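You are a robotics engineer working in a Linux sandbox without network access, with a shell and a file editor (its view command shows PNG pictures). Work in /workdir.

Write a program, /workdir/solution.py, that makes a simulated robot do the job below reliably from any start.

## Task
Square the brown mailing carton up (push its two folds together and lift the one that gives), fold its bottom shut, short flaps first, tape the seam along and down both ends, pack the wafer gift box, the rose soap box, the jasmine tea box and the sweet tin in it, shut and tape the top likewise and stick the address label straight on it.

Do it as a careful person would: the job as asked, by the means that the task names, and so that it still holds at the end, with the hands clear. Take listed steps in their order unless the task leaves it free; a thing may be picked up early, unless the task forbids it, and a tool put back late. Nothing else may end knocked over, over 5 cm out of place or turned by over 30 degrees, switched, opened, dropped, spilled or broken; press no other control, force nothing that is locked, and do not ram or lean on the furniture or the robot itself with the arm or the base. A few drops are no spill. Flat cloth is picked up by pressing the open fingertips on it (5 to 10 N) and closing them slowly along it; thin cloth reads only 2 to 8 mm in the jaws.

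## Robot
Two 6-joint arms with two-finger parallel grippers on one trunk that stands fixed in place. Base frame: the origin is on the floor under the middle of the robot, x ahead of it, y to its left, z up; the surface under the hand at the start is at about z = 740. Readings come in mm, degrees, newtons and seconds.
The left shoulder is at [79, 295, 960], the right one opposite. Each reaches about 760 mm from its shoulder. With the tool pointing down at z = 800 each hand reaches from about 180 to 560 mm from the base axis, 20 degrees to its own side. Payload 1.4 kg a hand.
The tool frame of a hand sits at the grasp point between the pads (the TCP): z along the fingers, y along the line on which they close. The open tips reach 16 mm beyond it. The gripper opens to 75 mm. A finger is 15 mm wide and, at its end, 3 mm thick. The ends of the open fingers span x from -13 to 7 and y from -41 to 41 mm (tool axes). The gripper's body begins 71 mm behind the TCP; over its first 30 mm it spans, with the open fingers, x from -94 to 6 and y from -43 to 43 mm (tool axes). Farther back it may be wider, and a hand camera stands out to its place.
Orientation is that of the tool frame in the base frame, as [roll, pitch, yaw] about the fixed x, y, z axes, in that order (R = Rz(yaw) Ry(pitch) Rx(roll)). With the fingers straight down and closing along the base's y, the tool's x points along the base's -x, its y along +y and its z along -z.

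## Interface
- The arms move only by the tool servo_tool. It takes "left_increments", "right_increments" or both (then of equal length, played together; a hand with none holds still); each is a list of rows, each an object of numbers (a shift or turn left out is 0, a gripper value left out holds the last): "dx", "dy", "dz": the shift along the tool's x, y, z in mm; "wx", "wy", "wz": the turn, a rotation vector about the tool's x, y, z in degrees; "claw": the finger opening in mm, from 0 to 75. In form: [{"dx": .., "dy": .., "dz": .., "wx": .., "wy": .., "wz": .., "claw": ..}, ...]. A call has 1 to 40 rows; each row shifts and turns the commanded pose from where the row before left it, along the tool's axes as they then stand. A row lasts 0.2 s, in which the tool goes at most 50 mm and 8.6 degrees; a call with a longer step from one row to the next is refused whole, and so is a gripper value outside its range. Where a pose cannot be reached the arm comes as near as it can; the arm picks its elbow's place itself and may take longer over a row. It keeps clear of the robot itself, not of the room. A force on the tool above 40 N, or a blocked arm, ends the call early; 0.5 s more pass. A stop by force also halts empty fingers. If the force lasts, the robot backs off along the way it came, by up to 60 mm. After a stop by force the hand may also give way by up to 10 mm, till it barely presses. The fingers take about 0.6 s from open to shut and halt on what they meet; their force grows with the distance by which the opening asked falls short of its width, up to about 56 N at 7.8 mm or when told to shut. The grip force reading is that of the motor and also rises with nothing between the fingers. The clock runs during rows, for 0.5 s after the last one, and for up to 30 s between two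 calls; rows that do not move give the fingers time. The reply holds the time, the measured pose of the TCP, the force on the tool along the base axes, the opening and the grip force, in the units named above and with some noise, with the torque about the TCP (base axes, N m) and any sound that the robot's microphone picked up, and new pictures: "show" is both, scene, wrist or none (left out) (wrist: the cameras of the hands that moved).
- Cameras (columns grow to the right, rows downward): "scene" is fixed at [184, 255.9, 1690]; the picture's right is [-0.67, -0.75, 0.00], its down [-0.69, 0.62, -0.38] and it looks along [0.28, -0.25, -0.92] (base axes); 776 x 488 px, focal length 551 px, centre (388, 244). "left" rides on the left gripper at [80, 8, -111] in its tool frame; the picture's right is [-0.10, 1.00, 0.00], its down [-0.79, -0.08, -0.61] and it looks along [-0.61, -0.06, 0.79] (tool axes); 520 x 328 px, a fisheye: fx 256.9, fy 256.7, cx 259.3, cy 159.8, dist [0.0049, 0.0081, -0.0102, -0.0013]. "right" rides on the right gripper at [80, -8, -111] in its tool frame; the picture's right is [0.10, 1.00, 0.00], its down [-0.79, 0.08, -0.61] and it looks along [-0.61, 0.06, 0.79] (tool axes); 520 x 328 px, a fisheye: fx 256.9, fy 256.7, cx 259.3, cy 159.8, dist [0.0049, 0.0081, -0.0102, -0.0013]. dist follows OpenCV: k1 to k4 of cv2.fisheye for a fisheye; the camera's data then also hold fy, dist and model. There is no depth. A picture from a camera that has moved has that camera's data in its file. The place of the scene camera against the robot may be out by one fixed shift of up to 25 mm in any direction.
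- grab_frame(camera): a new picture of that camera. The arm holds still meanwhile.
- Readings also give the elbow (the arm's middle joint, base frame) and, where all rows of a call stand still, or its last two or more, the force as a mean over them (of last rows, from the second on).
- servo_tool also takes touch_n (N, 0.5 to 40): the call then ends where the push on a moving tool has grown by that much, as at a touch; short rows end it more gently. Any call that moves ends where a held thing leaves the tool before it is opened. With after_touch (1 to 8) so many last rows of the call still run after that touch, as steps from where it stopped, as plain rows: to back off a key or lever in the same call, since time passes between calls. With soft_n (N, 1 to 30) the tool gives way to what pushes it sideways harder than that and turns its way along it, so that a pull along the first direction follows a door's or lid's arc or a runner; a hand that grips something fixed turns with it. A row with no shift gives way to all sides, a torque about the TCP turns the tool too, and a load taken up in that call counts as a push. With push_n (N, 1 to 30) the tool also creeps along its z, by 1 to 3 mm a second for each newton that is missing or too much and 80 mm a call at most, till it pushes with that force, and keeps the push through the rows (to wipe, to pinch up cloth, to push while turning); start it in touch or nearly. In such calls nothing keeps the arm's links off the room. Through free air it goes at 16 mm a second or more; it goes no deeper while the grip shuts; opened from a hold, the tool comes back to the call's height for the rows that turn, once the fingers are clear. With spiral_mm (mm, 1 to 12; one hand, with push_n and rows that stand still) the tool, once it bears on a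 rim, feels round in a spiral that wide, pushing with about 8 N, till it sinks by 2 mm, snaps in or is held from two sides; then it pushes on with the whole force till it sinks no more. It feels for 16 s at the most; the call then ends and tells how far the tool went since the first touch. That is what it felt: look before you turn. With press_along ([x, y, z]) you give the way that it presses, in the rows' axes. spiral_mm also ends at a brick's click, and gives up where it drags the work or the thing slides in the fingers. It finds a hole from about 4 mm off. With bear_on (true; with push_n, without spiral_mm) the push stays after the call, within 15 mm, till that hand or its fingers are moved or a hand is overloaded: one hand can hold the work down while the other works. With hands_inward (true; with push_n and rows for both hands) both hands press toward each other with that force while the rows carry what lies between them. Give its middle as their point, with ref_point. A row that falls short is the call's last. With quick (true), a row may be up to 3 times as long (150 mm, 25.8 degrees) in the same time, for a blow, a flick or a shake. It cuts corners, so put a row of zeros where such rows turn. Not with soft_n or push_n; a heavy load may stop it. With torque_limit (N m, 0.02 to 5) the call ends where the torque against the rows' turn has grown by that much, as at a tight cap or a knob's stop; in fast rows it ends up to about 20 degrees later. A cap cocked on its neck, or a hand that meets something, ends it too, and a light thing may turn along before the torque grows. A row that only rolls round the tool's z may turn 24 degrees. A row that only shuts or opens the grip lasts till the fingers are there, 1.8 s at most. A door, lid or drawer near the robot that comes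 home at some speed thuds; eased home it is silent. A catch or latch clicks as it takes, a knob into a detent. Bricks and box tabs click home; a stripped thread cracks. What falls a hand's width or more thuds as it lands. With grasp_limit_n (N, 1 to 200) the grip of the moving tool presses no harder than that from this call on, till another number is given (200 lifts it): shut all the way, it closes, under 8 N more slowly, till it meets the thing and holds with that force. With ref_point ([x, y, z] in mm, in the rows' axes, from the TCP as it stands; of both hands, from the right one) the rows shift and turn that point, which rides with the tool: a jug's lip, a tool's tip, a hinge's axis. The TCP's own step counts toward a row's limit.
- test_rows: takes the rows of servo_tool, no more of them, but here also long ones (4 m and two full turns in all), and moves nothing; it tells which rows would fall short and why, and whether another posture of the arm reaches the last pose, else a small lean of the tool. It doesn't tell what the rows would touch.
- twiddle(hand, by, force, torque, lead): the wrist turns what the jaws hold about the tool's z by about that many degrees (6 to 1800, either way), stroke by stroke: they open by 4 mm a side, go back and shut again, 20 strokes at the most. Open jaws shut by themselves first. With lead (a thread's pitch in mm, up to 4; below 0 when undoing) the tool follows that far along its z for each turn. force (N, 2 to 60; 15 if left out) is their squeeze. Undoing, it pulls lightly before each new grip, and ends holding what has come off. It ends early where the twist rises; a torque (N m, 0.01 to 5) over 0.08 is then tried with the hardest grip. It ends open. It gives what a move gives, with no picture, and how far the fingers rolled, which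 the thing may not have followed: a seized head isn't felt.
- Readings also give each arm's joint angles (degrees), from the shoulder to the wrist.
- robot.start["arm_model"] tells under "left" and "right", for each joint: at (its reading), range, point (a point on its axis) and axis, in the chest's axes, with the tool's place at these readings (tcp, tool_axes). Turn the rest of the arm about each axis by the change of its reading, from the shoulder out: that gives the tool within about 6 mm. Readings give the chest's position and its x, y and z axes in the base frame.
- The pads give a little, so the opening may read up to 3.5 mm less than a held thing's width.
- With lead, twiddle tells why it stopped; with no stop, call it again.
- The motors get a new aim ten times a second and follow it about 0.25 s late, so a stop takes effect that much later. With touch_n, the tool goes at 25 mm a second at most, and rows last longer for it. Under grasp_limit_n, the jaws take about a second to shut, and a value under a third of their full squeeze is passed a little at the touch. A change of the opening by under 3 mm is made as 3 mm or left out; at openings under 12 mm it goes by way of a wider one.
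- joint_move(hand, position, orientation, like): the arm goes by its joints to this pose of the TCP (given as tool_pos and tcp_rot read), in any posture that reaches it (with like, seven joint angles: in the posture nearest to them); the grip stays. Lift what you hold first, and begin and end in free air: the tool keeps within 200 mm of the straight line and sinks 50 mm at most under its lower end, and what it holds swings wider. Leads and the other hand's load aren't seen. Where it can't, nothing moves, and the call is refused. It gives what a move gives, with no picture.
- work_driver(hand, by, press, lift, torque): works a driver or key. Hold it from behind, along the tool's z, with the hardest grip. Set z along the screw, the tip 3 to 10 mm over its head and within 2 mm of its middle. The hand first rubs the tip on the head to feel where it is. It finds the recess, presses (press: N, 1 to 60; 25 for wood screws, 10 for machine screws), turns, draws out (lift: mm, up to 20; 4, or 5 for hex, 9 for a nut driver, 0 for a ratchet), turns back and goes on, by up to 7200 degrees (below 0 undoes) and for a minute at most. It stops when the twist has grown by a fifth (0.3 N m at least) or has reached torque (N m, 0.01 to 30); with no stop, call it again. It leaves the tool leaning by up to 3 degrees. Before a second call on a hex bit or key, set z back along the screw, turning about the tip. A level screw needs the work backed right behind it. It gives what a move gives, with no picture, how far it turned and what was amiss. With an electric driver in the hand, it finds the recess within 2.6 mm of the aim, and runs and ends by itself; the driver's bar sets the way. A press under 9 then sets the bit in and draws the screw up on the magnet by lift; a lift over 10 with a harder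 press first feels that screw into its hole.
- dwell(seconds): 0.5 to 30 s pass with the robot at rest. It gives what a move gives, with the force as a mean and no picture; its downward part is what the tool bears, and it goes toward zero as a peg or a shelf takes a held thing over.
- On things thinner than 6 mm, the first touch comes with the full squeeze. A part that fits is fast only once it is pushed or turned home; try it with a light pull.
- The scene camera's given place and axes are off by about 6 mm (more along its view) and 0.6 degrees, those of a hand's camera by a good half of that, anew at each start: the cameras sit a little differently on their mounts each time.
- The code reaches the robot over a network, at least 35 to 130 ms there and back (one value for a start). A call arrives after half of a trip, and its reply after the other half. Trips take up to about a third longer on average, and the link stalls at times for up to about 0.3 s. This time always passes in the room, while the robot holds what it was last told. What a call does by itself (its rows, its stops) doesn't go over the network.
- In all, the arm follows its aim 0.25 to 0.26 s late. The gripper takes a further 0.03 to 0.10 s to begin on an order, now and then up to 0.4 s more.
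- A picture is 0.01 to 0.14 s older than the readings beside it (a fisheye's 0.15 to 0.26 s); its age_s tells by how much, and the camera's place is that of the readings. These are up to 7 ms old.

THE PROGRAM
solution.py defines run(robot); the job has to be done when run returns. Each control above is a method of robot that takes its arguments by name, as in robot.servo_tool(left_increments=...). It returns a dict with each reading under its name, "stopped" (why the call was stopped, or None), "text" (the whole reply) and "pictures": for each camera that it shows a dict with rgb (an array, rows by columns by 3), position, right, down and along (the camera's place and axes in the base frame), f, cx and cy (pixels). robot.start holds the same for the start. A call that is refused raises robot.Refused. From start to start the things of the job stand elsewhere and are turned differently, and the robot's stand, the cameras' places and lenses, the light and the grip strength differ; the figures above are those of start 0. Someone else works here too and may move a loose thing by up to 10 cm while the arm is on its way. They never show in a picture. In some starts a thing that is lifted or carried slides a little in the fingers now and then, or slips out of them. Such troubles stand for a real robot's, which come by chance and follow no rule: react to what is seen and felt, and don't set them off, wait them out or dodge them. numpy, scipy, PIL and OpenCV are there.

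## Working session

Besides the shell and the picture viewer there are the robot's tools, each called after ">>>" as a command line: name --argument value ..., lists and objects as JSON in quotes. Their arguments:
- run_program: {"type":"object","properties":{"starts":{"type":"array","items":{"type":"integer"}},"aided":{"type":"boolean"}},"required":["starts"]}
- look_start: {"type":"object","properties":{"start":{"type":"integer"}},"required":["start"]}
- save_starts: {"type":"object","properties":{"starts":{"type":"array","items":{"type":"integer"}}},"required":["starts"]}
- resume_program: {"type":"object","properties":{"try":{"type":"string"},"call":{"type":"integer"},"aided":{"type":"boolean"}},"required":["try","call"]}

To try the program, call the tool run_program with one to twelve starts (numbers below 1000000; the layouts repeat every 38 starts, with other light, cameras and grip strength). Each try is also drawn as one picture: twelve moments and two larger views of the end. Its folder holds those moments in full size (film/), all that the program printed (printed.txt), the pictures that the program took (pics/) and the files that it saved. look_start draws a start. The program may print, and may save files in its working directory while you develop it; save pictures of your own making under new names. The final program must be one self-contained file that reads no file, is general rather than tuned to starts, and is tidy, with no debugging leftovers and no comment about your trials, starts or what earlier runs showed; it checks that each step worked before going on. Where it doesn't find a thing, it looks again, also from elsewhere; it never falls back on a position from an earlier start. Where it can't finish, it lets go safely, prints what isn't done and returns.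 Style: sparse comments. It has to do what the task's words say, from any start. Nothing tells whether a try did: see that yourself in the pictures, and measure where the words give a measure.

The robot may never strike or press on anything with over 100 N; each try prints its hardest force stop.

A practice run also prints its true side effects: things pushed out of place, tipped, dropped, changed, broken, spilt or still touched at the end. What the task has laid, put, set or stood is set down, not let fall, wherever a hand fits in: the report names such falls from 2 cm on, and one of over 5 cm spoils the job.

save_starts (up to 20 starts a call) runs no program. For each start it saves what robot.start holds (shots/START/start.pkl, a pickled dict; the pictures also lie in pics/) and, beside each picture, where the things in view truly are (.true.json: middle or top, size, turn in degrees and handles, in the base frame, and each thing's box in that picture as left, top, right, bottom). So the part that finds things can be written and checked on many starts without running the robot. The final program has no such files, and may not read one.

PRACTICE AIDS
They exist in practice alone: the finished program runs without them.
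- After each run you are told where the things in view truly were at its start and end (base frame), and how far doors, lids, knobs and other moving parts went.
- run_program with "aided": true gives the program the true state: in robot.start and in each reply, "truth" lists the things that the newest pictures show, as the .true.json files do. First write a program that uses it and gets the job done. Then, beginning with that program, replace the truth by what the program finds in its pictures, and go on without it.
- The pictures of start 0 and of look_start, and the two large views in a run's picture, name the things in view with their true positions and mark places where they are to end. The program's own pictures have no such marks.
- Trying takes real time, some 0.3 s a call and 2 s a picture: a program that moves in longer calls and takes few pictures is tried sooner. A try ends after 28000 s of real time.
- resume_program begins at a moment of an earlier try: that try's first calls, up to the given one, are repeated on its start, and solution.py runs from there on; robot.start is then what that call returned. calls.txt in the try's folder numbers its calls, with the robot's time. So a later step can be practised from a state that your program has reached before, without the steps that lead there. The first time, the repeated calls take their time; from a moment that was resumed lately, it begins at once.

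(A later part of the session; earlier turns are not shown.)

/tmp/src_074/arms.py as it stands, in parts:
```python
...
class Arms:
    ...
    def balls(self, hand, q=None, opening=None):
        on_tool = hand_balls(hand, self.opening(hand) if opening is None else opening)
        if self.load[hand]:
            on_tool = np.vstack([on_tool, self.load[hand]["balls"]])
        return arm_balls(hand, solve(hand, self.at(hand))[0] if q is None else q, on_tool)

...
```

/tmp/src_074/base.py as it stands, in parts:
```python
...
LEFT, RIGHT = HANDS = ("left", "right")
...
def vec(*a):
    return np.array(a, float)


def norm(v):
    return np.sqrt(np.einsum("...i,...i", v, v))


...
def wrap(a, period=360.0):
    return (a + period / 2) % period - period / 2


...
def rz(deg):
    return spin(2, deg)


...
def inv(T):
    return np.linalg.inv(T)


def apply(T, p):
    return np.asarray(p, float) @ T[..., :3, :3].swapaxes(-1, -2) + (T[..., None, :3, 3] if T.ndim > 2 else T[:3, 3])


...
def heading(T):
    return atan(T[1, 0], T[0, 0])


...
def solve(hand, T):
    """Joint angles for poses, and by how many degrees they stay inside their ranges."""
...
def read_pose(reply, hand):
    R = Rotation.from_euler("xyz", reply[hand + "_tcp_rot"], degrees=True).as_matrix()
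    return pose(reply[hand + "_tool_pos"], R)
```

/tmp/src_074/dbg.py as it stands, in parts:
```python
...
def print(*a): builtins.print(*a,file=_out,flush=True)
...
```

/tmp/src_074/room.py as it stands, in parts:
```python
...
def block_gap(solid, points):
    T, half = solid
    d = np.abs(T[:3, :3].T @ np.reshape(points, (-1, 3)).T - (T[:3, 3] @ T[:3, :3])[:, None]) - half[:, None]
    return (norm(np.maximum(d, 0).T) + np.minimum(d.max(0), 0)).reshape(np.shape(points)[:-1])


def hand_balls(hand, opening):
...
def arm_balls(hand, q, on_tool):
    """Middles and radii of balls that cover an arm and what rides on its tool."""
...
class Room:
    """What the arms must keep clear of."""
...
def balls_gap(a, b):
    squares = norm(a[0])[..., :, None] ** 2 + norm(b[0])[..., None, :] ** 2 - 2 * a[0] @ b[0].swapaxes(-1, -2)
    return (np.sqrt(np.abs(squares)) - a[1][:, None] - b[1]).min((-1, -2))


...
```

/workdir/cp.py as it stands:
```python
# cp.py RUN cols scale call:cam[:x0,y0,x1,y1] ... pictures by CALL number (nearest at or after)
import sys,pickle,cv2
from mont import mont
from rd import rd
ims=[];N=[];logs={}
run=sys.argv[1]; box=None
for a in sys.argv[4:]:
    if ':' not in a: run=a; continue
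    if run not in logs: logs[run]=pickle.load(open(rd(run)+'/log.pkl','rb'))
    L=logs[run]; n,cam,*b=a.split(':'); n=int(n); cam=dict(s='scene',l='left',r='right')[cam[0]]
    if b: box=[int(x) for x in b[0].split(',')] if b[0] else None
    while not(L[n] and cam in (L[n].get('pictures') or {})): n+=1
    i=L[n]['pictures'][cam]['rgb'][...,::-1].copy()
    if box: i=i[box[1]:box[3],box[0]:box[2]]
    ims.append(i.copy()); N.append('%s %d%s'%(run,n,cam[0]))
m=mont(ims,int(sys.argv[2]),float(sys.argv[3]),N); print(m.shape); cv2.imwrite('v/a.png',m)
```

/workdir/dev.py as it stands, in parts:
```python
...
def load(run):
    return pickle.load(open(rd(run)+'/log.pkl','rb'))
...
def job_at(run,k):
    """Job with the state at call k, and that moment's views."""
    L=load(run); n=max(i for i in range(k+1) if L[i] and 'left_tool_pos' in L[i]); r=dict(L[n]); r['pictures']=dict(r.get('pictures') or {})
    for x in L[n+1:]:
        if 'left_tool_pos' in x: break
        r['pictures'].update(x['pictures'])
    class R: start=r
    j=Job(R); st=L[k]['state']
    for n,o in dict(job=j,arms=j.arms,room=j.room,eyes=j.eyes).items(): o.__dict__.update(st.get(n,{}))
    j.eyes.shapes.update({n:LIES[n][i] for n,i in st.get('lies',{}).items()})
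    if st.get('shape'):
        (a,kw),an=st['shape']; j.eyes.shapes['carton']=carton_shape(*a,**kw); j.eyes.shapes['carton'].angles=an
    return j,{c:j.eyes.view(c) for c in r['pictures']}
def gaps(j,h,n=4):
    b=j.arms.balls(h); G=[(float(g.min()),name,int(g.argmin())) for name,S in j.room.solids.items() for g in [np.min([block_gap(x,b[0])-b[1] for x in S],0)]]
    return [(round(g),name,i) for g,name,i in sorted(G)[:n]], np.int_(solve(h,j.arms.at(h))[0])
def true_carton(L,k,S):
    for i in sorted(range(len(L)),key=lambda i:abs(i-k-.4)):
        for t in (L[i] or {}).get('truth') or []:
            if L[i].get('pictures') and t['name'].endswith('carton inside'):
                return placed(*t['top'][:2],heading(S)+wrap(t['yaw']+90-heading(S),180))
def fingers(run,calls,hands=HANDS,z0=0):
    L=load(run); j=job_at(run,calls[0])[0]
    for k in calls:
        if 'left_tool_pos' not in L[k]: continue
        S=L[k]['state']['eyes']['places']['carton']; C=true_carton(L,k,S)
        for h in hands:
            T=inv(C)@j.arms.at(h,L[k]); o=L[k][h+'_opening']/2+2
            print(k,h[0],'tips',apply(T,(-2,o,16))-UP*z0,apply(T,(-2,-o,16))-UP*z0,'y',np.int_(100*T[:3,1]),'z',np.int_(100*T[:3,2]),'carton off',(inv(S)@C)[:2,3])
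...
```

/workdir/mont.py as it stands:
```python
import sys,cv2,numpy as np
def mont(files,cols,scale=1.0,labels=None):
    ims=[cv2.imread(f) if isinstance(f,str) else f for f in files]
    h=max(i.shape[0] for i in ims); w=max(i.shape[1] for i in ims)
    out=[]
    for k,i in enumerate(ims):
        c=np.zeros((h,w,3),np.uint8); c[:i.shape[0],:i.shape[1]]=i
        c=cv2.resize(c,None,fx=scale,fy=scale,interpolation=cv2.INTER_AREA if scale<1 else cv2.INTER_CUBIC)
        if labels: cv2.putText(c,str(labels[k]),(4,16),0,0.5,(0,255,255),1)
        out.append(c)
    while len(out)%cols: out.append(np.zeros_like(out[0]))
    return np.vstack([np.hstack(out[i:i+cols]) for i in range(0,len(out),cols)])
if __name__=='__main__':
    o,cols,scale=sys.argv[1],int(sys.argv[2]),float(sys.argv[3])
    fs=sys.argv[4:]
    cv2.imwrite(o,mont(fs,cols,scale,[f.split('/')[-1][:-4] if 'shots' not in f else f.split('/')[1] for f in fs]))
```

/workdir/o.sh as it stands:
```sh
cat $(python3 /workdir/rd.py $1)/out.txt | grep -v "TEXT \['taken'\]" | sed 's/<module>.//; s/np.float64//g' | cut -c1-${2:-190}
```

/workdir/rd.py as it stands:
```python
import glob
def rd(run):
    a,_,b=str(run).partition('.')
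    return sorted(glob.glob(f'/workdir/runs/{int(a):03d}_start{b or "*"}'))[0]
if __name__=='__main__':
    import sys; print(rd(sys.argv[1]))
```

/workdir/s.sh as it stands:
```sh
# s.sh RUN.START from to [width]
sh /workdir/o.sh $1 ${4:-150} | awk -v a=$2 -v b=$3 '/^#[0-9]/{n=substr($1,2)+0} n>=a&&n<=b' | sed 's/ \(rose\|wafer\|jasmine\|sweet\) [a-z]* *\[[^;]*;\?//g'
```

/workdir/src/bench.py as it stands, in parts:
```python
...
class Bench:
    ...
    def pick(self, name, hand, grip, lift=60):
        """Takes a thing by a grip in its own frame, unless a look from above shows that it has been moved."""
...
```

```bash
cd /workdir && cat > /tmp/e.py <<'E'
from dev import *
import re
def report(run,k,h):
    L=load(run); j,_=job_at(run,k); a=j.arms
    q=solve(h,read_pose(L[k],h))[0]; b=arm_balls(h,q,hand_balls(h,L[k][h+'_opening']))
    G=np.array([block_gap(x,b[0])-b[1] for x in Room().solids['robot']])
    s=''
    for i in np.argsort(G.min(0))[:4]: s+=' b%d/%d %.0f %s;'%(i,G[:,i].argmin(),G[:,i].min(),np.int_(b[0][i]))
    print(run,k,h[0],np.int_(q),'cam',np.int_(b[0][26]),s)
for run in ('074_start20','074_start3','071_start3','071_start37','069_start3','068_start3','068_start20','069_start20','069_start25','071_start25'):
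    try: L=pickle.load(open(f'runs/{run}/log.pkl','rb'))
    except Exception: continue
    seen=[]
    for k,r in enumerate(L):
        if r and "meet the robot's body" in r['text']:
            h='right' if 'right hand out' in r['text'] else 'left'
            p=vec(*r[h+'_tool_pos'])
            if all(norm(p-s)>10 for s in seen): report(run.replace('_start','.'),k,h); print('    ',re.findall(r'short by [^)]*',r['text']))
            seen.append(p)
E
python3 - < /tmp/e.py
```

```text
074.20 397 r [-34 -16 137  63  53   3] cam [ 112 -304 1041]  b30/3 46 [  15 -269 1213]; b35/1 56 [  61 -300 1023]; b37/3 62 [  30 -279 1150]; b11/0 77 [ 224 -285  926];
     ['short by 20.0 mm and 0.0 degrees']
074.3 143 r [-91   5 142  42 114 113] cam [ 148 -546  878]  b16/0 17 [  15 -463  858]; b18/0 19 [  -2 -454  892]; b17/0 25 [  53 -474  861]; b14/0 26 [  22 -468  830];
     ['short by 5.0 mm and 0.0 degrees']
074.3 659 r [-14  -8 141  45  54   4] cam [ 138 -293  986]  b35/1 58 [  69 -302 1025]; b26/1 59 [ 138 -293  986]; b13/0 73 [ 244 -259  900]; b11/0 74 [ 249 -243  880];
     ['short by 12.0 mm and 0.0 degrees']
071.3 168 r [-125    6  138   38   69   76] cam [  56 -537  987]  b21/0 10 [ -62 -446  882]; b18/0 15 [ -53 -465  869]; b20/0 24 [ -62 -474  890]; b16/0 35 [ -18 -481  860];
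     ['short by 12.0 mm and 0.0 degrees']
068.3 151 r [-126    6  138   40   70   75] cam [  54 -532  990]  b18/0 11 [ -56 -460  872]; b21/0 11 [ -66 -442  885]; b20/0 23 [ -65 -469  893]; b16/0 30 [ -21 -475  863];
     ['short by 12.0 mm and 0.0 degrees']
068.3 266 r [-125    3  140   41   69   69] cam [  68 -509  993]  b18/0 -3 [ -46 -443  872]; b16/0 10 [ -10 -455  864]; b21/0 10 [ -61 -435  886]; b20/0 19 [ -57 -462  895];
     ['short by 13.0 mm and 7.0 degrees']
068.20 9 r [-84 -18 159  16  57 -57] cam [  -1 -450  875]  b26/0 -0 [  -1 -450  875]; b6/0 9 [ 123 -452  880]; b4/0 13 [ 132 -459  862]; b2/0 24 [ 140 -466  844];
     ['short by 3.0 mm and 0.0 degrees']
```

```bash
cd /workdir && cat > /tmp/e.py <<'E'
from dev import *
L=load('74.0')
for k in (340,341,342,343): print(k,L[k]['right_joint angles'],L[k]['right_contact_force'],L[k]['right_torque'],L[k]['left_joint angles'],L[k].get('heard'))
j,_=job_at('74.0',341); print(gaps(j,RIGHT)); print({n:(np.int_(T[:2,3]),int(heading(T))) for n,T in j.eyes.places.items()})
print(balls_gap(j.arms.balls(LEFT),j.arms.balls(RIGHT)))
L=load('74.3')
for k in (141,142,143,144): print(k,L[k]['right_joint angles'],L[k]['right_contact_force'],L[k]['right_torque'],L[k].get('heard'),L[k]['right_tcp_rot'])
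E
python3 - < /tmp/e.py; sed -n '342,343p' runs/074_start0/calls.txt | cut -c1-300; grep -l "passed its limit" runs/06*/out.txt runs/07*/out.txt
```

```text
340 [19.8, -8.8, 0.0, 161.9, -11.6, 81.9, 66.8] [-0.7, 0.6, 1.7] [-0.02, 0.05, -0.05] [16.0, 56.4, 0.0, 63.3, 46.9, 41.7, -35.6] None
341 [5.5, 34.5, 0.0, 106.4, 18.2, 43.5, -32.9] [2.4, -4.5, 0.0] [-0.09, -0.02, -0.07] [29.2, 15.5, 0.0, 137.1, -6.5, 73.7, 66.6] None
342 [5.4, 34.5, 0.0, 106.3, 18.2, 44.4, -33.4] [-0.9, 0.2, 1.2] [-0.03, -0.05, 0.01] [29.1, 15.3, 0.0, 137.5, -5.1, 73.9, 66.3] None
343 [5.3, 34.5, 0.0, 106.2, 18.0, 44.0, -33.2] [-0.1, -0.5, -0.8] [-0.03, 0.01, -0.02] [29.1, 15.3, 0.0, 137.5, -5.4, 73.9, 66.3] None
([(25, 'gun', 26), (27, 'carton', 0), (39, "carton's inside", 0), (46, 'robot', 35)], array([  4,  38, 100,  25,  41, -32]))
{'feeder': (array([401, 353]), 4), 'leaflet': (array([787, -25]), 0), 'jasmine tea box': (array([582, 138]), 31), 'sweet tin': (array([617,  26]), 0), 'carton': (array([409, -47]), 115), 'gun': (array([ 431, -346]), 39)}
212.4498671652822
141 [-91.3, -0.8, 0.0, 137.5, 53.0, 112.8, 113.8] [1.0, -1.8, 0.2] [0.04, -0.05, -0.01] None [180.0, 24.7, -23.2]
142 [-91.7, 2.8, 0.0, 141.3, 45.1, 113.0, 113.7] [0.8, -1.0, 1.3] [0.04, -0.04, -0.03] None [179.4, 24.7, -23.6]
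143 [-91.3, 5.2, 0.0, 142.1, 42.5, 114.8, 113.9] [0.3, 0.4, 1.2] [0.04, 0.01, 0.01] None [179.3, 26.6, -23.2]
144 [-91.3, 5.2, 0.0, 142.1, 42.1, 114.8, 113.9] [-0.5, 0.3, 0.8] [0.02, 0.03, 0.0] None [178.9, 26.4, -23.4]
342 615.0 s servo_tool
343 616.3 s servo_tool
runs/061_start18/out.txt
runs/068_start16/out.txt
runs/068_start33/out.txt
runs/068_start7/out.txt
runs/074_start0/out.txt
runs/074_start3/out.txt
```

```bash
cd /workdir && for r in 061_start18 068_start16 068_start33 068_start7; do grep -m1 -B2 "TEXT.*passed its limit" runs/$r/out.txt | cut -c1-130; done; sh s.sh 074.3 144 225 150 | grep -E "TROUBLE|shift|gun \[|tack|roll|cut|carton \[|proud" | cut -c1-170 | tail -42
```

```text
#441 seal/fold_long l t 819.4 [421  24 901] e [ 6 -4 36] F [ 1.4 -0.1  1.6] op 2.7
#441 seal/fold_long r t 819.4 [362 -64 891] e [-29  17  61] F [-0.4  0.2  2. ] op 30.0
  TEXT ['stopped in row 18 (left hand): the force on the tool passed its limit at 43 N (the readings are from after the stop); the
#780 bring/drag l t 1177.7 [599 -50 775] e [ 22 -12  36] F [-2.8  1.5  4.6] op 24.2
#781 bring/drag l t 1180.0 [617  20 748] e [-17 -46   7] F [-1.3  0.4  1.1] op 24.2
  TEXT ['stopped in row 9 (left hand): the force on the tool passed its limit at 40 N (the readings are from after the stop); the 
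#233 bring/drag l t 482.3 [732 175 803] e [ 21 -15  60] F [-5.4  1.4  5.9] op 24.2
#234 bring/drag l t 484.0 [694 158 773] e [75 23 28] F [ 3.5 -0.7 -1. ] op 24.2
  TEXT ['stopped in row 6 (left hand): the force on the tool passed its limit at 63 N (the readings are from after the stop); the 
#267 bring/drag l t 513.5 [739 200 786] e [31 -3 44] F [-2.5 -0.2  5.2] op 24.0
#268 bring/drag l t 516.0 [651 208 753] e [ 69 -13   8] F [ 0.6 -0.2  0.4] op 24.0
  TEXT ['stopped in row 10 (left hand): the force on the tool passed its limit at 48 N (the readings are from after the stop); the
   gun [(104, 0.61, 41, 0), (101, 0.6, 41, 0), (69, 0.48, 30, 0)] [  69 -530] -22 []
   gun [(106, 0.61, 44, 0), (101, 0.59, 44, 0), (87, 0.51, 33, 0)] [  69 -530] -22 []
   shift gun right  cost 0.4 [  69 -530] -22 -> [ 275 -315] 142 z [-0.2  0.  -1. ]
   gun [(59, 0.55, 21, 0), (59, 0.55, 21, 0), (39, 0.38, 28, 0)] [  69 -529] -22 []
   gun [(120, 0.6, 53, 0), (118, 0.58, 28, 0), (90, 0.65, 40, 0)] [ 265 -305] 140 []
   carton [(654, 0.74, 146, 0)] [ 377 -118] 18 [ 2 -1 84  0 88]
   shifted -3.537814592138357
   proud 1.6616019485156528
   gun [(64, 0.72, 31, 0)] [ 272 -315] 141 []
#209 tack/travel r t 373.1 [ 422 -235 1180] e [ 5 -3 10] F [-1.   0.2 -6. ] op 21.8
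      gun [   6.  -102.   241.4] a 88 side -1 twist -1 
#210 tack/roll r t 376.5 [ 418 -235 1160] e [25  3 97] F [-1.8 -1.   6.8] op 21.8
      gun [  18.9 -104.5  221.4] a 87 side -5 twist -1 
#211 tack/roll r t 378.8 [ 408 -202 1157] e [ 38 -29  95] F [-0.1 -5.5  6. ] op 21.8
      gun [ 19.7 -93.7 218.1] a 80 side -4 twist -8 
#212 cut/roll r t 381.0 [ 438 -283 1223] e [ 6 -5  8] F [-2.3 -0.2 -7.2] op 21.8
      gun [  6.5 -93.1 299.6] a 105 side -1 twist -0 
#213 cut/roll r t 382.1 [ 454 -340 1222] e [ 3 -5  7] F [-2.9  2.  -7.6] op 21.8
      gun [   3.2 -150.3  299.8] a 105 side -0 twist -0 
#214 tack/travel r t 383.5 [ 432 -227 1178] e [5 1 7] F [ 2.4  0.  -1. ] op 21.8
      gun [ 16.5 -94.5 239.5] a 89 side -1 twist 0 
#215 tack/roll r t 387.0 [ 424 -229 1124] e [24  6 69] F [ 0.1 -0.3  5.7] op 21.8
      gun [  2.9 -95.3 186. ] a 88 side 2 twist -0 
#216 tack/roll r t 389.4 [ 404 -164 1123] e [26  8 69] F [ 0.3 -2.4  4.1] op 21.8
      gun [  6.8 -28.6 185.3] a 88 side 1 twist 0 
#217 cut/roll r t 391.6 [ 448 -276 1221] e [ 6 -1  6] F [-2.8  1.6 -8.3] op 21.8
      gun [ 17.4 -89.3 298.2] a 105 side -1 twist 0 
#218 cut/roll r t 392.8 [ 466 -334 1220] e [ 5 -3  5] F [-0.5  1.2 -3.4] op 21.8
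      gun [  17.1 -148.   298.2] a 105 side -1 twist -0 
#219 tack/travel r t 394.1 [ 411 -232 1180] e [ 5  3 10] F [ 1.1  0.5 -1.9] op 21.8
      gun [ -5.7 -92.6 241.9] a 89 side -0 twist 0 
#220 tack/roll r t 397.7 [ 401 -235 1123] e [26  7 73] F [-0.2 -0.8  7.4] op 21.8
      gun [-21.5 -92.8 185.3] a 89 side 2 twist 0 
#221 tack/roll r t 400.1 [ 383 -172 1123] e [30  8 75] F [-0.2 -0.4  6.5] op 21.8
      gun [-17.5 -31.4 185. ] a 88 side 1 twist 0 
#222 cut/roll r t 402.2 [ 425 -284 1219] e [ 3 -2  4] F [-2.2  2.1 -8.2] op 21.8
      gun [ -6.8 -88.5 296. ] a 105 side -1 twist -0 
#223 cut/roll r t 403.4 [ 442 -342 1218] e [ 2 -4  3] F [-1.4  1.2 -6. ] op 21.8
      gun [  -8.2 -148.3  295.9] a 105 side -0 twist -0 
=== TROUBLE in seal: the tape did not take [tack] at call 223
      gun [  -9.8 -147.1  295.7] a 106 side -1 twist -0 
      gun [  -9.7 -147.1  295.6] a 106 side -1 twist -0 
```

```bash
cd /workdir && sh s.sh 074.3 190 209 170 | grep -v "^      gun" | grep -v TEXT | cut -c1-150 | tail -22; sh s.sh 074.3 224 240 170 | grep -E "^    T|carton \[" | cut -c1-120 | head -4; echo; sh s.sh 074.19 578 602 170 | grep -v TEXT | grep -v cut/roll| cut -c1-150 | head -42
```

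```text
#191 fold_long/push_flat r t 341.7 [ 338 -109  936] e [13 20 32] F [2.6 0.7 9.5] op 13.2
    T bbf=59 bw=92 fbf=90 ftf=0 lbf=90 ltf=1 lw=87 rbf=90 rw=87 c inside [ 375 -121  911] -71.0 ; jasm
#193 seal/fold_long l t 344.1 [342 -27 938] e [ 39 -32  55] F [2.5 0.2 5.2] op 31.9
#194 seal/fold_long l t 347.7 [331 -17 926] e [ 28 -40  57] F [-0.3  2.7 12.6] op 42.0
    T bbf=41 bw=92 fbf=90 ftf=2 lbf=90 ltf=1 lw=87 rbf=90 rw=87 c inside [ 372 -122  911] -71.0 ; jasm
   shifted -3.537814592138357
#196 seal/fold_long r t 348.9 [ 332 -108  952] e [-6  0  0] F [-1.3  0.4 -2. ] op 13.7
#197 seal/fold_long r t 351.8 [ 353 -118  934] e [-14  17  34] F [-4.3 -0.7 13.2] op 25.2
   proud 1.6616019485156528
    T bbf=60 bw=92 fbf=90 ftf=-1 lbf=90 ltf=1 lw=87 rbf=90 rw=87 c inside [ 378 -121  911] -71.0 ; jas
#199 seal/fold_long l t 356.4 [336 -24 930] e [ 33 -38  70] F [-0.6  7.2 19. ] op 35.5
#200 seal/fold_long r t 358.6 [ 424 -178  999] e [30  2 -3] F [1.8 0.3 0.6] op 25.7
    T bbf=31 bw=91 fbf=90 ftf=0 lbf=90 ltf=1 lw=88 rbf=90 rw=88 c inside [ 378 -124  911] -71.0 ; jasm
#202 pick/travel r t 364.1 [ 312 -320  842] e [-7  1  2] F [1.4 0.2 0. ] op 74.9
    T bbf=41 bw=91 fbf=90 lbf=90 ltf=1 lw=88 rtf=0 rw=88 c inside [ 377 -124  911] -71.0 ;
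    T bbf=41 bw=91 fbf=90 lbf=90 ltf=1 lw=88 rtf=0 rw=88 c inside [ 377 -124  911] -71.0 ;
   gun [(64, 0.72, 31, 0)] [ 272 -315] 141 []
#205 take_gun/pick r t 365.2 [ 316 -330  812] e [-11   1   0] F [-3.6  1.8  0.6] op 55.9
#206 pick/settle r t 366.6 [ 317 -330  772] e [-10   1   2] F [-1.   0.4  0.6] op 55.9
#207 pick/grip r t 367.5 [ 316 -330  771] e [-11   1   1] F [-0.8 -0.3  0.9] op 21.8
#208 take_gun/pick r t 368.9 [ 315 -330  830] e [-12   1   0] F [-0.4  0.7 -4.4] op 21.8
#209 tack/travel r t 373.1 [ 422 -235 1180] e [ 5 -3 10] F [-1.   0.2 -6. ] op 21.8
    T bbf=41 fbf=53 ftf=1 rbf=87 rtf=0 rw=88 c inside [ 400 -128  911] -63.0 ;
    T bbf=41 fbf=53 ftf=1 rbf=87 rtf=0 rw=88 c inside [ 400 -128  911] -63.0 ;
    T bbf=41 fbf=53 ftf=1 rbf=87 rtf=0 rw=88 c inside [ 400 -128  911] -63.0 ;
   carton [(808, 0.77, 138, 8), (672, 0.69, 136, 7), (639, 0.7, 134, 6)] [ 400 -126] 25 [ 0 41 87 52 87]

#578 seal/fold_long r t 958.1 [ 431 -107  928] e [-2  2  0] F [-4.7  0.5 -0.2] op 25.5
    T btf=90 bw=90 ftf=90 ltf=90 lw=89 rtf=90 rw=89
#580 pick/travel r t 965.3 [ 486 -486  843] e [-8 -4  3] F [ 0.6 -0.4  0.5] op 74.9
    T btf=90 bw=90 ftf=90 ltf=90 lw=89 rtf=90 rw=89
    T bbf=90 btf=90 bw=90 ftf=90 ltf=90 lw=89 rbf=89 rtf=90 rw=89
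   gun [(145, 0.7, 51, 0), (143, 0.69, 51, 0), (142, 0.69, 51, 0)] [ 517 -432] 45 []
#583 take_gun/pick r t 966.8 [ 485 -489  813] e [-11  -6   1] F [ 0.7  0.7 -0.8] op 56.0
#584 pick/settle r t 968.1 [ 486 -490  775] e [-9 -6  5] F [-0.1  0.2  0.3] op 56.0
#585 pick/settle r t 969.1 [ 487 -489  769] e [-9 -6  3] F [ 0.2 -0.4  0.4] op 56.0
#586 pick/grip r t 970.3 [ 487 -490  768] e [-9 -6  2] F [-0.5  0.   0.6] op 21.7
#587 take_gun/pick r t 971.8 [ 486 -489  827] e [-9 -5 -3] F [ 0.3  0.2 -5.3] op 21.7
#588 tack/travel r t 977.3 [ 455 -160 1113] e [-3  0 17] F [ 1.5  0.2 -2.1] op 21.7
      gun [  9.1 -96.7 164.1] a 88 side -1 twist -0 
#589 tack/roll r t 981.0 [ 450 -160 1070] e [22 13 87] F [-0.1 -0.8  6.7] op 21.7
      gun [  3.6 -94.4 121. ] a 88 side -0 twist -0 
#590 tack/roll r t 983.4 [ 428  -96 1070] e [23 13 86] F [ 1.6 -1.7  4.6] op 21.7
      gun [  7.5 -27.8 121.2] a 89 side -1 twist -0 
      gun [  9.4 -90.2 223.9] a 104 side -1 twist -0 
      gun [   7.9 -151.5  222.6] a 105 side -1 twist -0 
#593 tack/travel r t 988.3 [ 466 -155 1114] e [-3  2 18] F [ 2.9  0.1 -2.8] op 21.7
      gun [ 20.2 -95.2 165. ] a 88 side -0 twist -0 
#594 tack/roll r t 992.3 [ 461 -158 1069] e [27 13 95] F [-1.8  0.2  7.2] op 21.7
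      gun [ 15.2 -95.8 120.4] a 88 side -0 twist -0 
#595 tack/roll r t 994.6 [ 438  -92 1069] e [27 15 94] F [-0.5 -1.6  4.9] op 21.7
      gun [ 18.8 -28.  120.4] a 89 side -1 twist -1 
      gun [ 18.7 -89.9 222.8] a 104 side -1 twist -0 
      gun [  18.5 -147.8  223.9] a 105 side -1 twist 0 
#598 tack/travel r t 999.5 [ 446 -161 1112] e [-2  4 16] F [ 3.4  0.7 -1.3] op 21.7
      gun [ -0.6 -93.7 163.4] a 88 side -0 twist -0 
#599 tack/roll r t 1003.7 [ 440 -164 1068] e [ 31  17 100] F [-0.6 -0.2  8.6] op 21.7
      gun [ -8.9 -93.  119.9] a 89 side 0 twist -0 
#600 tack/roll r t 1006.0 [ 417 -100 1068] e [30 19 99] F [ 1.1 -1.7  5.9] op 21.7
      gun [ -3.8 -28.2 119.7] a 88 side -1 twist -0 
      gun [ -2.9 -90.1 222.8] a 104 side -1 twist 0 
=== TROUBLE in seal: the tape did not take [tack] at call 601
#602 let_go/let_go r t 1009.2 [ 461 -210 1157] e [-4 -1 15] F [ 0.   0.3 -3.6] op 21.7
      gun [ -1.3 -89.3 223.5] a 104 side -1 twist 0 
   chose back off 50.5 T(447,-215,1224,164) (1, 0.0s)
```

```bash
cd /workdir && cat > /tmp/e.py <<'E'
from dev import *
import re
L=load('74.19'); out=open('runs/074_start19/out.txt').read().split('\n')
for i,l in enumerate(out):
    m=re.match(r'#(\d+) (tack/roll|tape/roll)',l)
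    if m:
        k=int(m.group(1)); print(k,m.group(2)[:4],out[i+1].strip()[:50] if 'gun' in out[i+1] else out[i+2].strip()[:50],np.int_(L[k]['right_contact_force']),L[k].get('heard'))
    m=re.match(r'#(\d+) take_gun/pick.*op 5',l)
    if m:
        k=int(m.group(1)); T=L[k]['state']['eyes']['places']['gun']; S=L[k]['state']['eyes']['places']['carton']
        t=[t for t in L[k-1]['truth']+L[k-2]['truth'] if 'gun' in t['name']][0]; C=true_carton(L,k,S)
        print('PICK',k,np.int_(T[:2,3]),int(heading(T)),t['centre'],t['yaw'],t.get('tilt'))
E
python3 - < /tmp/e.py | cut -c1-130
```

```text
PICK 126 [ 519 -417] 42 [520.0, -420.0, 769.0] 43.0 0
PICK 165 [ 519 -433] 45 [520.0, -436.0, 769.0] 46.0 0
171 tack gun [ -1.  -96.3 189.6] a 88 side 1 twist -0 [0 0 4] rip
172 tack gun [  1.6 -29.6 189.8] a 88 side 1 twist 0 [ 0 -2  1] rip, rip
181 tape gun [  0.8 -96.4 190.1] a 90 side 0 twist 1 [ 1 -1  6] rip
183 tape gun [  3.9  -8.4 190.2] a 89 side 0 twist -0 [ 0 -2  2] rip, rip
186 tape gun [  3.4  88.4 190.7] a 89 side 1 twist 0 [ 0 -1  2] snap, rip
PICK 221 [ 519 -433] 45 [520.0, -436.0, 769.0] 45.0 0
232 tape gun [ -0.6 -96.  190.6] a 90 side 1 twist 1 [-1 -1  3] rip
234 tape gun [  4.4  -6.3 190.9] a 89 side 0 twist -0 [ 0 -1  1] rip, rip
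237 tape gun [  4.2  89.6 191.7] a 89 side 0 twist 0 [ 0 -1  2] rip, rip
PICK 583 [ 517 -432] 45 [518.0, -435.0, 769.0] 45.0 0
589 tack gun [  3.6 -94.4 121. ] a 88 side -0 twist -0 [0 0 6] None
590 tack gun [  7.5 -27.8 121.2] a 89 side -1 twist -0 [ 1 -1  4] None
594 tack gun [ 15.2 -95.8 120.4] a 88 side -0 twist -0 [-1  0  7] None
595 tack gun [ 18.8 -28.  120.4] a 89 side -1 twist -1 [ 0 -1  4] None
599 tack gun [ -8.9 -93.  119.9] a 89 side 0 twist -0 [0 0 8] rip
600 tack gun [ -3.8 -28.2 119.7] a 88 side -1 twist -0 [ 1 -1  5] None
PICK 674 [ 567 -384] 72 [559.0, -387.0, 769.0] 73.0 0
681 tack gun [  2.2 -95.4 118.8] a 88 side 0 twist 0 [0 0 5] None
682 tack gun [  6.4 -26.9 118.7] a 89 side -1 twist 0 [ 0 -3  2] None
686 tack gun [ 14.6 -94.8 118.2] a 88 side 0 twist 0 [-1 -1  6] None
687 tack gun [ 16.3 -31.  117.9] a 88 side -0 twist -0 [-2 -3  2] None
691 tack gun [-10.9 -90.6 117.7] a 89 side 0 twist 0 [-1 -1  8] None
692 tack gun [ -5.4 -30.5 117. ] a 88 side -0 twist -1 [ 0 -1  6] None
PICK 766 [ 567 -379] 70 [566.0, -381.0, 769.0] 71.0 0
772 tack gun [ -0.7 -94.  116.1] a 88 side 1 twist -0 [0 0 5] rip
773 tack gun [  0.3 -27.1 116. ] a 88 side 1 twist 0 [2 0 5] rip, rip
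782 tape gun [  6.7 -37.7 119.6] a 90 side -0 twist 1 [0 1 1] None
784 tape gun [  0.   -1.8 115. ] a 89 side 1 twist 1 [-2 -1  3] rip, rip
787 tape gun [  0.7 147.3 115.9] a 89 side 0 twist 1 [ 0 -1  2] rip, rip, rip
PICK 812 [ 563 -382] 70 [562.0, -385.0, 769.0] 70.0 0
823 tape gun [  2.8 -92.9 116.8] a 90 side 0 twist 1 [ 1 -1  4] None
825 tape gun [  1.1  -8.5 116.7] a 89 side 0 twist 0 [-1 -2  2] rip, rip
828 tape gun [ -1.5  92.3 117. ] a 89 side 0 twist 0 [ 0 -1  5] rip, rip
PICK 874 [ 561 -385] 71 [560.0, -387.0, 769.0] 71.0 0
885 tape gun [  5.  -92.3 123.2] a 90 side -1 twist 1 [1 0 7] rip
887 tape gun [  5.3  -4.2 123.3] a 89 side -1 twist -0 [ 0 -1  3] rip, rip
890 tape gun [  7.4  97.5 124. ] a 90 side -1 twist 0 [-1 -3  2] rip, rip
```

```bash
cd /workdir && sh s.sh 074.19 545 579 170 | grep -v TEXT | grep -E "carton \[|shifted|proud|near flap" | cut -c1-150;  sh s.sh 074.19 602 800 170 | grep -E "carton \[|shifted|proud|TROUBLE|tape (left|right)|shift " | cut -c1-130; cat > /tmp/e.py <<'E'
from dev import *
L=load('74.19')
for k in (579,582,673,765,783):
    S=L[k]['state']['eyes']['places']['carton']
    t={t['name']:t for t in L[k].get('truth') or []}.get('brown mailing carton')
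    if t: c=vec(*t['centre'])+rz(t['yaw'])@vec(0,-76.9,0); print(k,list(L[k]['pictures']),'true in S',apply(inv(S),c)[:2],wrap(t['yaw']-90-heading(S),180))
E
python3 - < /tmp/e.py
```

```text
   carton [(859, 0.84, 137, 0), (859, 0.84, 137, 3), (801, 0.8, 135, 5)] [410 -50] 20 [ 0  1 78 -2 82]
   carton [(852, 0.83, 137, 0)] [410 -50] 20 [ 0  1 78 -2 82]
   near flap 28 8 0 -3
   near flap 49 8 0 -2
   near flap 65 9 0 -1
   near flap 85 9 0 0
   shifted -0.29248120516597
   proud 0.011479927059824035
   carton [(982, 0.86, 151, 8), (815, 0.78, 139, 7), (788, 0.76, 142, 6)] [408 -48] 21 [ 0 52 85 51 87]
   carton [(973, 0.85, 151, 0)] [408 -48] 21 [ 0 52 85 51 87]
   shift gun right drag cost 5.6 [ 680 -388] 98 -> [ 555 -385] 98 z [-0.4 -0.5 -0.8]
   shift gun right drag cost 1.7 [ 583 -371] 112 -> [ 555 -385] 67 z [-0.4 -0.2 -0.9]
   carton [(954, 0.86, 152, 0)] [408 -48] 21 [ 0 52 85 51 87]
   shifted -4.777695490887108
   proud 3.1333771612608103
=== TROUBLE in seal: the tape did not take [tack] at call 694
   carton [(951, 0.85, 151, 8), (793, 0.79, 139, 7), (731, 0.76, 142, 6)] [405 -59] 25 [ 0 52 85 51 87]
   carton [(949, 0.85, 151, 0)] [405 -59] 25 [ 0 52 85 51 87]
   shifted -0.9521660799697003
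   proud 10.035903961612021
=== TROUBLE in seal: the long flaps are not down [fold_long] at call 731 (no readings)
   carton [(960, 0.86, 152, 8), (794, 0.78, 140, 7), (793, 0.78, 143, 6)] [406 -61] 26 [ 0 52 85 51 88]
   carton [(961, 0.86, 152, 0)] [406 -61] 26 [ 0 52 85 51 88]
   shifted -4.349086398358626
   proud 3.398806920423141
   carton [(814, 0.88, 151, 0), (814, 0.88, 151, 1), (525, 0.57, 112, 8)] [362 -16] 28 [ 0 88 89 88 89]
   tape left [16  0 -1  0 19 23 22 23 23 23 23 23 23 23  1  0]
   tape right [ 9  0  0  0 23 22 21 22 22 23 23 24 23 21  0 -1]
   carton [(791, 0.88, 151, 0)] [362 -16] 28 [ 0 87 89 88 89]
579 ['scene'] true in S [-5.   0.1] 1.1414836054035788
582 ['right'] true in S [-5.   0.1] 1.1414836054035788
673 ['right'] true in S [-7.  -5.1] 5.280449431163078
765 ['right'] true in S [-5.8 -2.3] 3.8166708893601538
783 ['scene'] true in S [-19.3  59.4] 1.8166708893601538
```

```bash
cd /workdir && cat > /tmp/e.py <<'E'
from dev import *
L=load('74.19')
print([(k,L[k].get('heard')) for k in range(160,800) if L[k].get('heard')])
for k in (579,582,670,673,762,765):
    print(k,*['%s=%.1f'%(''.join(w[0] for w in t['name'].split()[3:]),t['now']) for t in L[k].get('truth') or [] if 'now' in t and 'top' in t['name']])
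last=None
for k in range(540,800):
    for t in L[k].get('truth') or []:
        if 'gun' in t['name'] and L[k].get('pictures'):
            s=(*np.int_(t['centre']).tolist(),t['yaw'],t.get('tilt'))
            if last is None or np.abs(np.array(s)-last).max()>2: print(k,s,end='; '); last=np.array(s)
E
python3 - < /tmp/e.py | cut -c1-1500; sh s.sh 074.19 602 612 170 | grep "^#" | cut -c1-130
```

```text
[(171, 'rip'), (172, 'rip, rip'), (173, 'snap'), (179, 'rip'), (181, 'rip'), (183, 'rip, rip'), (186, 'snap, rip'), (187, 'snap'), (230, 'rip'), (232, 'rip'), (234, 'rip, rip'), (237, 'rip, rip'), (238, 'snap'), (599, 'rip'), (601, 'snap'), (605, 'rip'), (607, 'thud'), (772, 'rip'), (773, 'rip, rip'), (774, 'snap'), (784, 'rip, rip'), (787, 'rip, rip, rip'), (788, 'snap')]
579 ltf=90.0 rtf=90.0 ftf=90.3 btf=90.3
582 ltf=90.0 ftf=90.3 btf=90.3 rtf=90.0
670 ltf=90.0 rtf=90.0 btf=90.3 ftf=89.0
673 ltf=90.0 ftf=89.0 btf=90.3 rtf=90.0
762 ltf=90.0 rtf=90.0 btf=90.3 ftf=88.6
765 ltf=90.0 ftf=88.6 btf=90.3 rtf=90.0
549 (518, -435, 769, 45.0, 0); 610 (682, -390, 769, 100.0, 0); 626 (584, -373, 769, 112.0, 0); 642 (559, -387, 769, 73.0, 0); 708 (566, -381, 769, 71.0, 0); 783 (440, -143, 1002, 43.0, 92); 795 (562, -385, 769, 70.0, 0); 
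#602 let_go/let_go r t 1009.2 [ 461 -210 1157] e [-4 -1 15] F [ 0.   0.3 -3.6] op 21.7
#603 let_go/let_go r t 1010.9 [ 446 -217 1242] e [-1 -2 17] F [-2.8  0.2 -6.7] op 21.7
#604 let_go/let_go l t 1012.3 [378  23 866] e [  1 -10  11] F [-2.5  1.6  1.3] op 36.0
#605 let_go/let_go l t 1014.3 [374  36 950] e [-5 -3 -3] F [-1.7  0.9 -1.7] op 36.0
#606 park/travel l t 1017.2 [298 413 980] e [-2 -7  0] F [ 0.1 -1.3 -0.2] op 74.9
#607 put/travel r t 1021.5 [ 527 -431  938] e [ 31  53 108] F [-1.1  1.5 -1.3] op 0.0
#609 park/travel r t 1026.0 [ 297 -430  975] e [ -3 -10  -5] F [ 1.6 -1.1  0.4] op 74.9
```

```bash
cd /workdir && cat > /tmp/e.py <<'E'
from dev import *
import re
R=[]
for d in sorted(glob.glob('runs/06[6-9]_*')+glob.glob('runs/07[1-4]_*')):
    try: L=pickle.load(open(d+'/log.pkl','rb'))
    except Exception: continue
    out=open(d+'/out.txt').read().split('\n')
    ks=[int(m.group(1)) for l in out for m in [re.match(r'#(\d+) tack/roll',l)] if m]
    for k in ks[::2]:
        if k-5 in ks: continue
        S=L[k]['state']['eyes']['places']['carton']
        for i in range(k,k-14,-1):
            t={t['name']:t for t in (L[i] or {}).get('truth') or []}.get('brown mailing carton') if (L[i] or {}).get('pictures') else None
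            if t: break
        if not t: continue
        c=min((apply(inv(S),vec(*t['centre'])+rz(t['yaw'])@vec(0,s*76.9,0))[:2] for s in (1,-1)),key=norm)
        n=[sum((L[i].get('heard') or '').count('rip') for i in (q,q+1)) for q in (k,k+5,k+10) if q in ks]
        R.append((round(wrap(t['yaw']-90-heading(S),180),1),np.int_(c).tolist(),n,d[5:8]+'.'+d[14:],k))
R.sort(); print(len(R),np.percentile([r[0] for r in R],(5,25,50,75,95)))
for r in R:
    if abs(r[0])>3.5 or r[2][0]<3: print(r)
E
python3 - < /tmp/e.py | cut -c1-130
```

```text
55 [-0.3  0.2  0.7  1.2  3.1]
(np.float64(-0.0), [-4, 2], [0, 0, 2], '068.8', 139)
(np.float64(0.1), [-2, 1], [0, 0, 2], '074.0', 145)
(np.float64(0.3), [-1, 3], [2], '068.25', 130)
(np.float64(0.4), [-2, -2], [2], '068.22', 140)
(np.float64(0.6), [-7, 7], [2], '071.16', 144)
(np.float64(0.6), [2, -5], [0, 0, 0], '074.3', 210)
(np.float64(0.7), [2, -3], [2], '068.22', 510)
(np.float64(0.8), [0, -2], [2], '071.22', 173)
(np.float64(0.9), [-2, 3], [0, 0, 2], '068.8', 522)
(np.float64(1.0), [-2, 0], [0, 2], '071.37', 465)
(np.float64(1.0), [-2, 0], [1, 0, 2], '071.37', 461)
(np.float64(1.1), [-5, 0], [0, 0, 1], '074.19', 589)
(np.float64(1.3), [0, 4], [2], '071.25', 489)
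(np.float64(2.0), [0, -4], [2], '071.22', 539)
(np.float64(2.2), [-2, 0], [1, 2], '073.33', 710)
(np.float64(2.8), [-1, 12], [2], '071.34', 487)
(np.float64(3.8), [-5, -2], [3], '074.19', 772)
(np.float64(5.3), [-7, -5], [0, 0, 0], '074.19', 681)
```

```bash
cd /workdir && cat > /tmp/e.py <<'E'
from dev import *
import re
for d in sorted(glob.glob('runs/068_*')+glob.glob('runs/07[1-4]_*')):
    out=open(d+'/out.txt').read().split('\n'); row=[]
    for i,l in enumerate(out):
        m=re.match(r'\s+gun \[(.*?)\] a (\S+) side (\S+) twist (\S+) \| true \[(.*?)\] a (\S+) side (\S+) twist (\S+)',l)
        if m:
            e=np.array(m.group(1).split(),float); t=np.array(m.group(5).split(),float)
            if e[1]<-80: row.append('%3d/%3d s%3s t%3s|'%(e[0],t[0],m.group(7),m.group(8)))
    if row: print(d[5:8]+'.'+d[14:].ljust(2),*row[:5])
E
python3 - < /tmp/e.py | cut -c1-130
```

```text
068.12  -9/ -9 s -1 t -0|   3/  2 s -1 t  1|   1/ -2 s -0 t  3|
068.14   1/  3 s -0 t  1|   0/ -2 s  0 t  1|   0/  3 s -0 t  1|   0/  3 s  0 t  1|
068.16   0/  0 s  0 t -1|
068.2    0/ 11 s -4 t  2|  11/ 11 s  0 t  0|   6/  2 s -1 t -0|
068.22   0/  5 s -1 t -0|   1/  7 s -1 t  1|   2/  8 s -1 t -0|
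068.25   0/  3 s -0 t  2|   2/  7 s -1 t  0|
068.33   0/  1 s -0 t  3|   1/ 10 s -1 t -2|
068.7    2/  1 s -0 t  2|  -1/  0 s  0 t -2|
068.8   -7/  6 s -3 t  1|   3/  2 s  1 t  1|   0/  9 s -4 t  1|   2/  8 s -2 t  2|
071.12   2/  0 s -0 t  3|   0/ -1 s  0 t -0|   2/ -2 s -0 t  3|   2/ -2 s -0 t  3|
071.16   0/  2 s -0 t -0|   0/  0 s  0 t -1|   2/ -2 s -0 t  3|   0/ -5 s  0 t  2|
071.2   -2/ -5 s  1 t  1|  -1/ -5 s  1 t  2|  -7/-10 s  1 t -2|
071.22   3/ 10 s -1 t -1|   0/  6 s -1 t -0|   2/  7 s -1 t  3|   0/  2 s -0 t  1|
071.24  -2/ -2 s -0 t -0|
071.25   0/  5 s  0 t -0|   1/  7 s  0 t -0|   4/  3 s -0 t -0|   2/  2 s -0 t  2|
071.33   0/  3 s -1 t -0|   0/ 24 s -6 t  0|
071.34  -1/  8 s  0 t -0|   0/  6 s -0 t  0|  -4/  0 s  0 t  1|   0/  6 s -1 t  0|
071.37   1/  1 s -0 t  1|   0/ 10 s -3 t  0|  -2/  4 s -4 t  5|   0/ -5 s -0 t  4|
071.7    1/  2 s -0 t  1|   2/  2 s -0 t  1|
073.33  13/ 12 s  1 t  2|   2/  0 s  1 t  1|   1/ -1 s  1 t  2|
074.0   -5/  1 s -5 t  3|   2/  1 s -2 t  0|   3/  4 s -2 t -0|
074.17   0/  0 s -0 t  2|  -2/ -1 s  0 t  2|   4/  7 s -1 t  1|  -2/ -4 s  1 t  0|
074.18   2/  1 s -0 t  1|   2/  1 s -0 t  1|   7/  5 s -1 t  2|   6/  5 s -1 t  1|
074.19   0/  5 s -3 t  1|   0/ -1 s -1 t  1|   2/ -3 s -1 t  1|   5/  2 s -2 t -1|
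074.20   1/  5 s -0 t  1|   0/  5 s  1 t -0|
074.21   1/ -2 s -0 t  2|  -2/ -3 s -0 t  2|  -4/ -9 s  1 t  3|
074.24   1/  2 s -0 t  1|   0/ -2 s  0 t  1|  -2/ -1 s -0 t  0|  -1/ -3 s -0 t  2|
074.3   -3/ -1 s  1 t  0|  -2/  0 s  1 t  2|
074.5    3/  2 s -0 t  1|   1/  0 s -0 t  2|   4/  1 s -1 t  2|   3/  1 s -1 t  2|
074.6    0/  9 s -1 t -2|   0/  4 s -1 t  2|   3/  9 s -2 t -0|   0/  1 s -1 t  3|
```

```bash
cd /workdir && sh s.sh 074.3 566 581 190 | grep -v TEXT | cut -c1-150 | tail -32; python3 cp.py 74.3 2 0.8 580:scene 638:scene
```

```text
    T btf=-3 bw=91 fbf=90 ftf=1 ltf=80 lw=88 rbf=89 rtf=82 rw=88
    T btf=-3 bw=91 fbf=90 ftf=1 ltf=80 lw=88 rbf=89 rtf=82 rw=88
   gun [(99, 0.49, 50, 0), (64, 0.48, 34, 0), (77, 0.43, 50, 0)] [ 273 -310] 139 []
#569 take_gun/pick r t 958.1 [ 318 -327  812] e [-8  1  0] F [ 1.9 -0.2 -0.4] op 55.9
#570 pick/settle r t 959.4 [ 317 -327  773] e [-10   2   3] F [-0.9  0.   0.9] op 55.9
#571 pick/grip r t 960.4 [ 317 -327  772] e [-10   1   2] F [-1.1  0.2  0.7] op 21.8
#572 take_gun/pick r t 961.7 [ 317 -323  829] e [-10   5  -1] F [-0.3  0.  -6. ] op 21.8
#573 tape/travel r t 965.7 [ 410 -303 1019] e [1 2 5] F [ 0.6 -0.2 -2.9] op 21.8
      gun [   8.1 -154.1   83.5] a 92 side -0 twist -0 
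   chose brace the carton 22.8 0 (1, 0.0s)
#574 tape/travel l t 968.4 [355 -17 896] e [-5 -3 -2] F [ 1.4 -0.7 -0.3] op 60.0
      gun [   8.1 -154.1   83.6] a 92 side -0 twist -0 
#575 seal/tape l t 970.2 [366 -22 857] e [ 13 -15  27] F [-1.4  3.3  7.4] op 60.0
#575 seal/tape r t 970.2 [ 406 -288  974] e [-2  2  7] F [-1.9  0.1 -4.8] op 21.8
      gun [   9.3 -139.6   37.2] a 92 side -1 twist -0 
#576 tape/both l t 972.1 [377 -31 853] e [21 -8 30] F [-1.6  5.5  8.2] op 60.2
#576 tape/both r t 972.1 [ 402 -268  973] e [  7 -32  10] F [-0.4 -7.  -4.1] op 21.8
      gun [   7.9 -117.8   37.1] a 93 side -0 twist 0 
#577 tape/both l t 974.5 [377 -31 853] e [21 -8 30] F [-2.5  4.4  8.6] op 60.2
#577 tape/both r t 974.5 [ 401 -246 1034] e [ 6 -9  9] F [ 1.   0.7 -3.8] op 21.8
      gun [  1.8 -76.2 103.7] a 98 side 1 twist 4 
#578 tape/both l t 976.5 [377 -30 853] e [ 28 -24  36] F [-1.2  3.5  9.2] op 60.0
#578 tape/both r t 976.5 [ 396 -206 1067] e [0 3 5] F [ 0.8 -0.7 -6.1] op 21.8
      gun [  6.5 -51.6 132.1] a 94 side -1 twist 1 
#579 tape/roll r t 978.4 [ 377 -199 1014] e [ 9  8 21] F [-0.7  0.9 -1.5] op 21.8
      gun [-43.2 -62.8  79.2] a 88 side 9 twist 2 
    T btf=-3 bw=91 ftf=-5 ltf=80 lw=88 rbf=89 rtf=115 rw=88
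      gun [-43.2 -62.8  79.2] a 88 side 9 twist 2 | true [-40.9 -58.   93.7] a 87 side 9 twist 1
=== TROUBLE in seal: the roller did not get over the edge [tape] at call 580 (no readings)
#581 let_go/let_go r t 979.2 [ 378 -194 1018] e [2 7 7] F [-0.3 -0.2 -4.2] op 21.8
      gun [-37.4 -54.9  83. ] a 89 side 8 twist 2 
   chose back off 54.5 T(360,-198,1099,-167) (1, 0.0s)
(390, 1242, 3)
```

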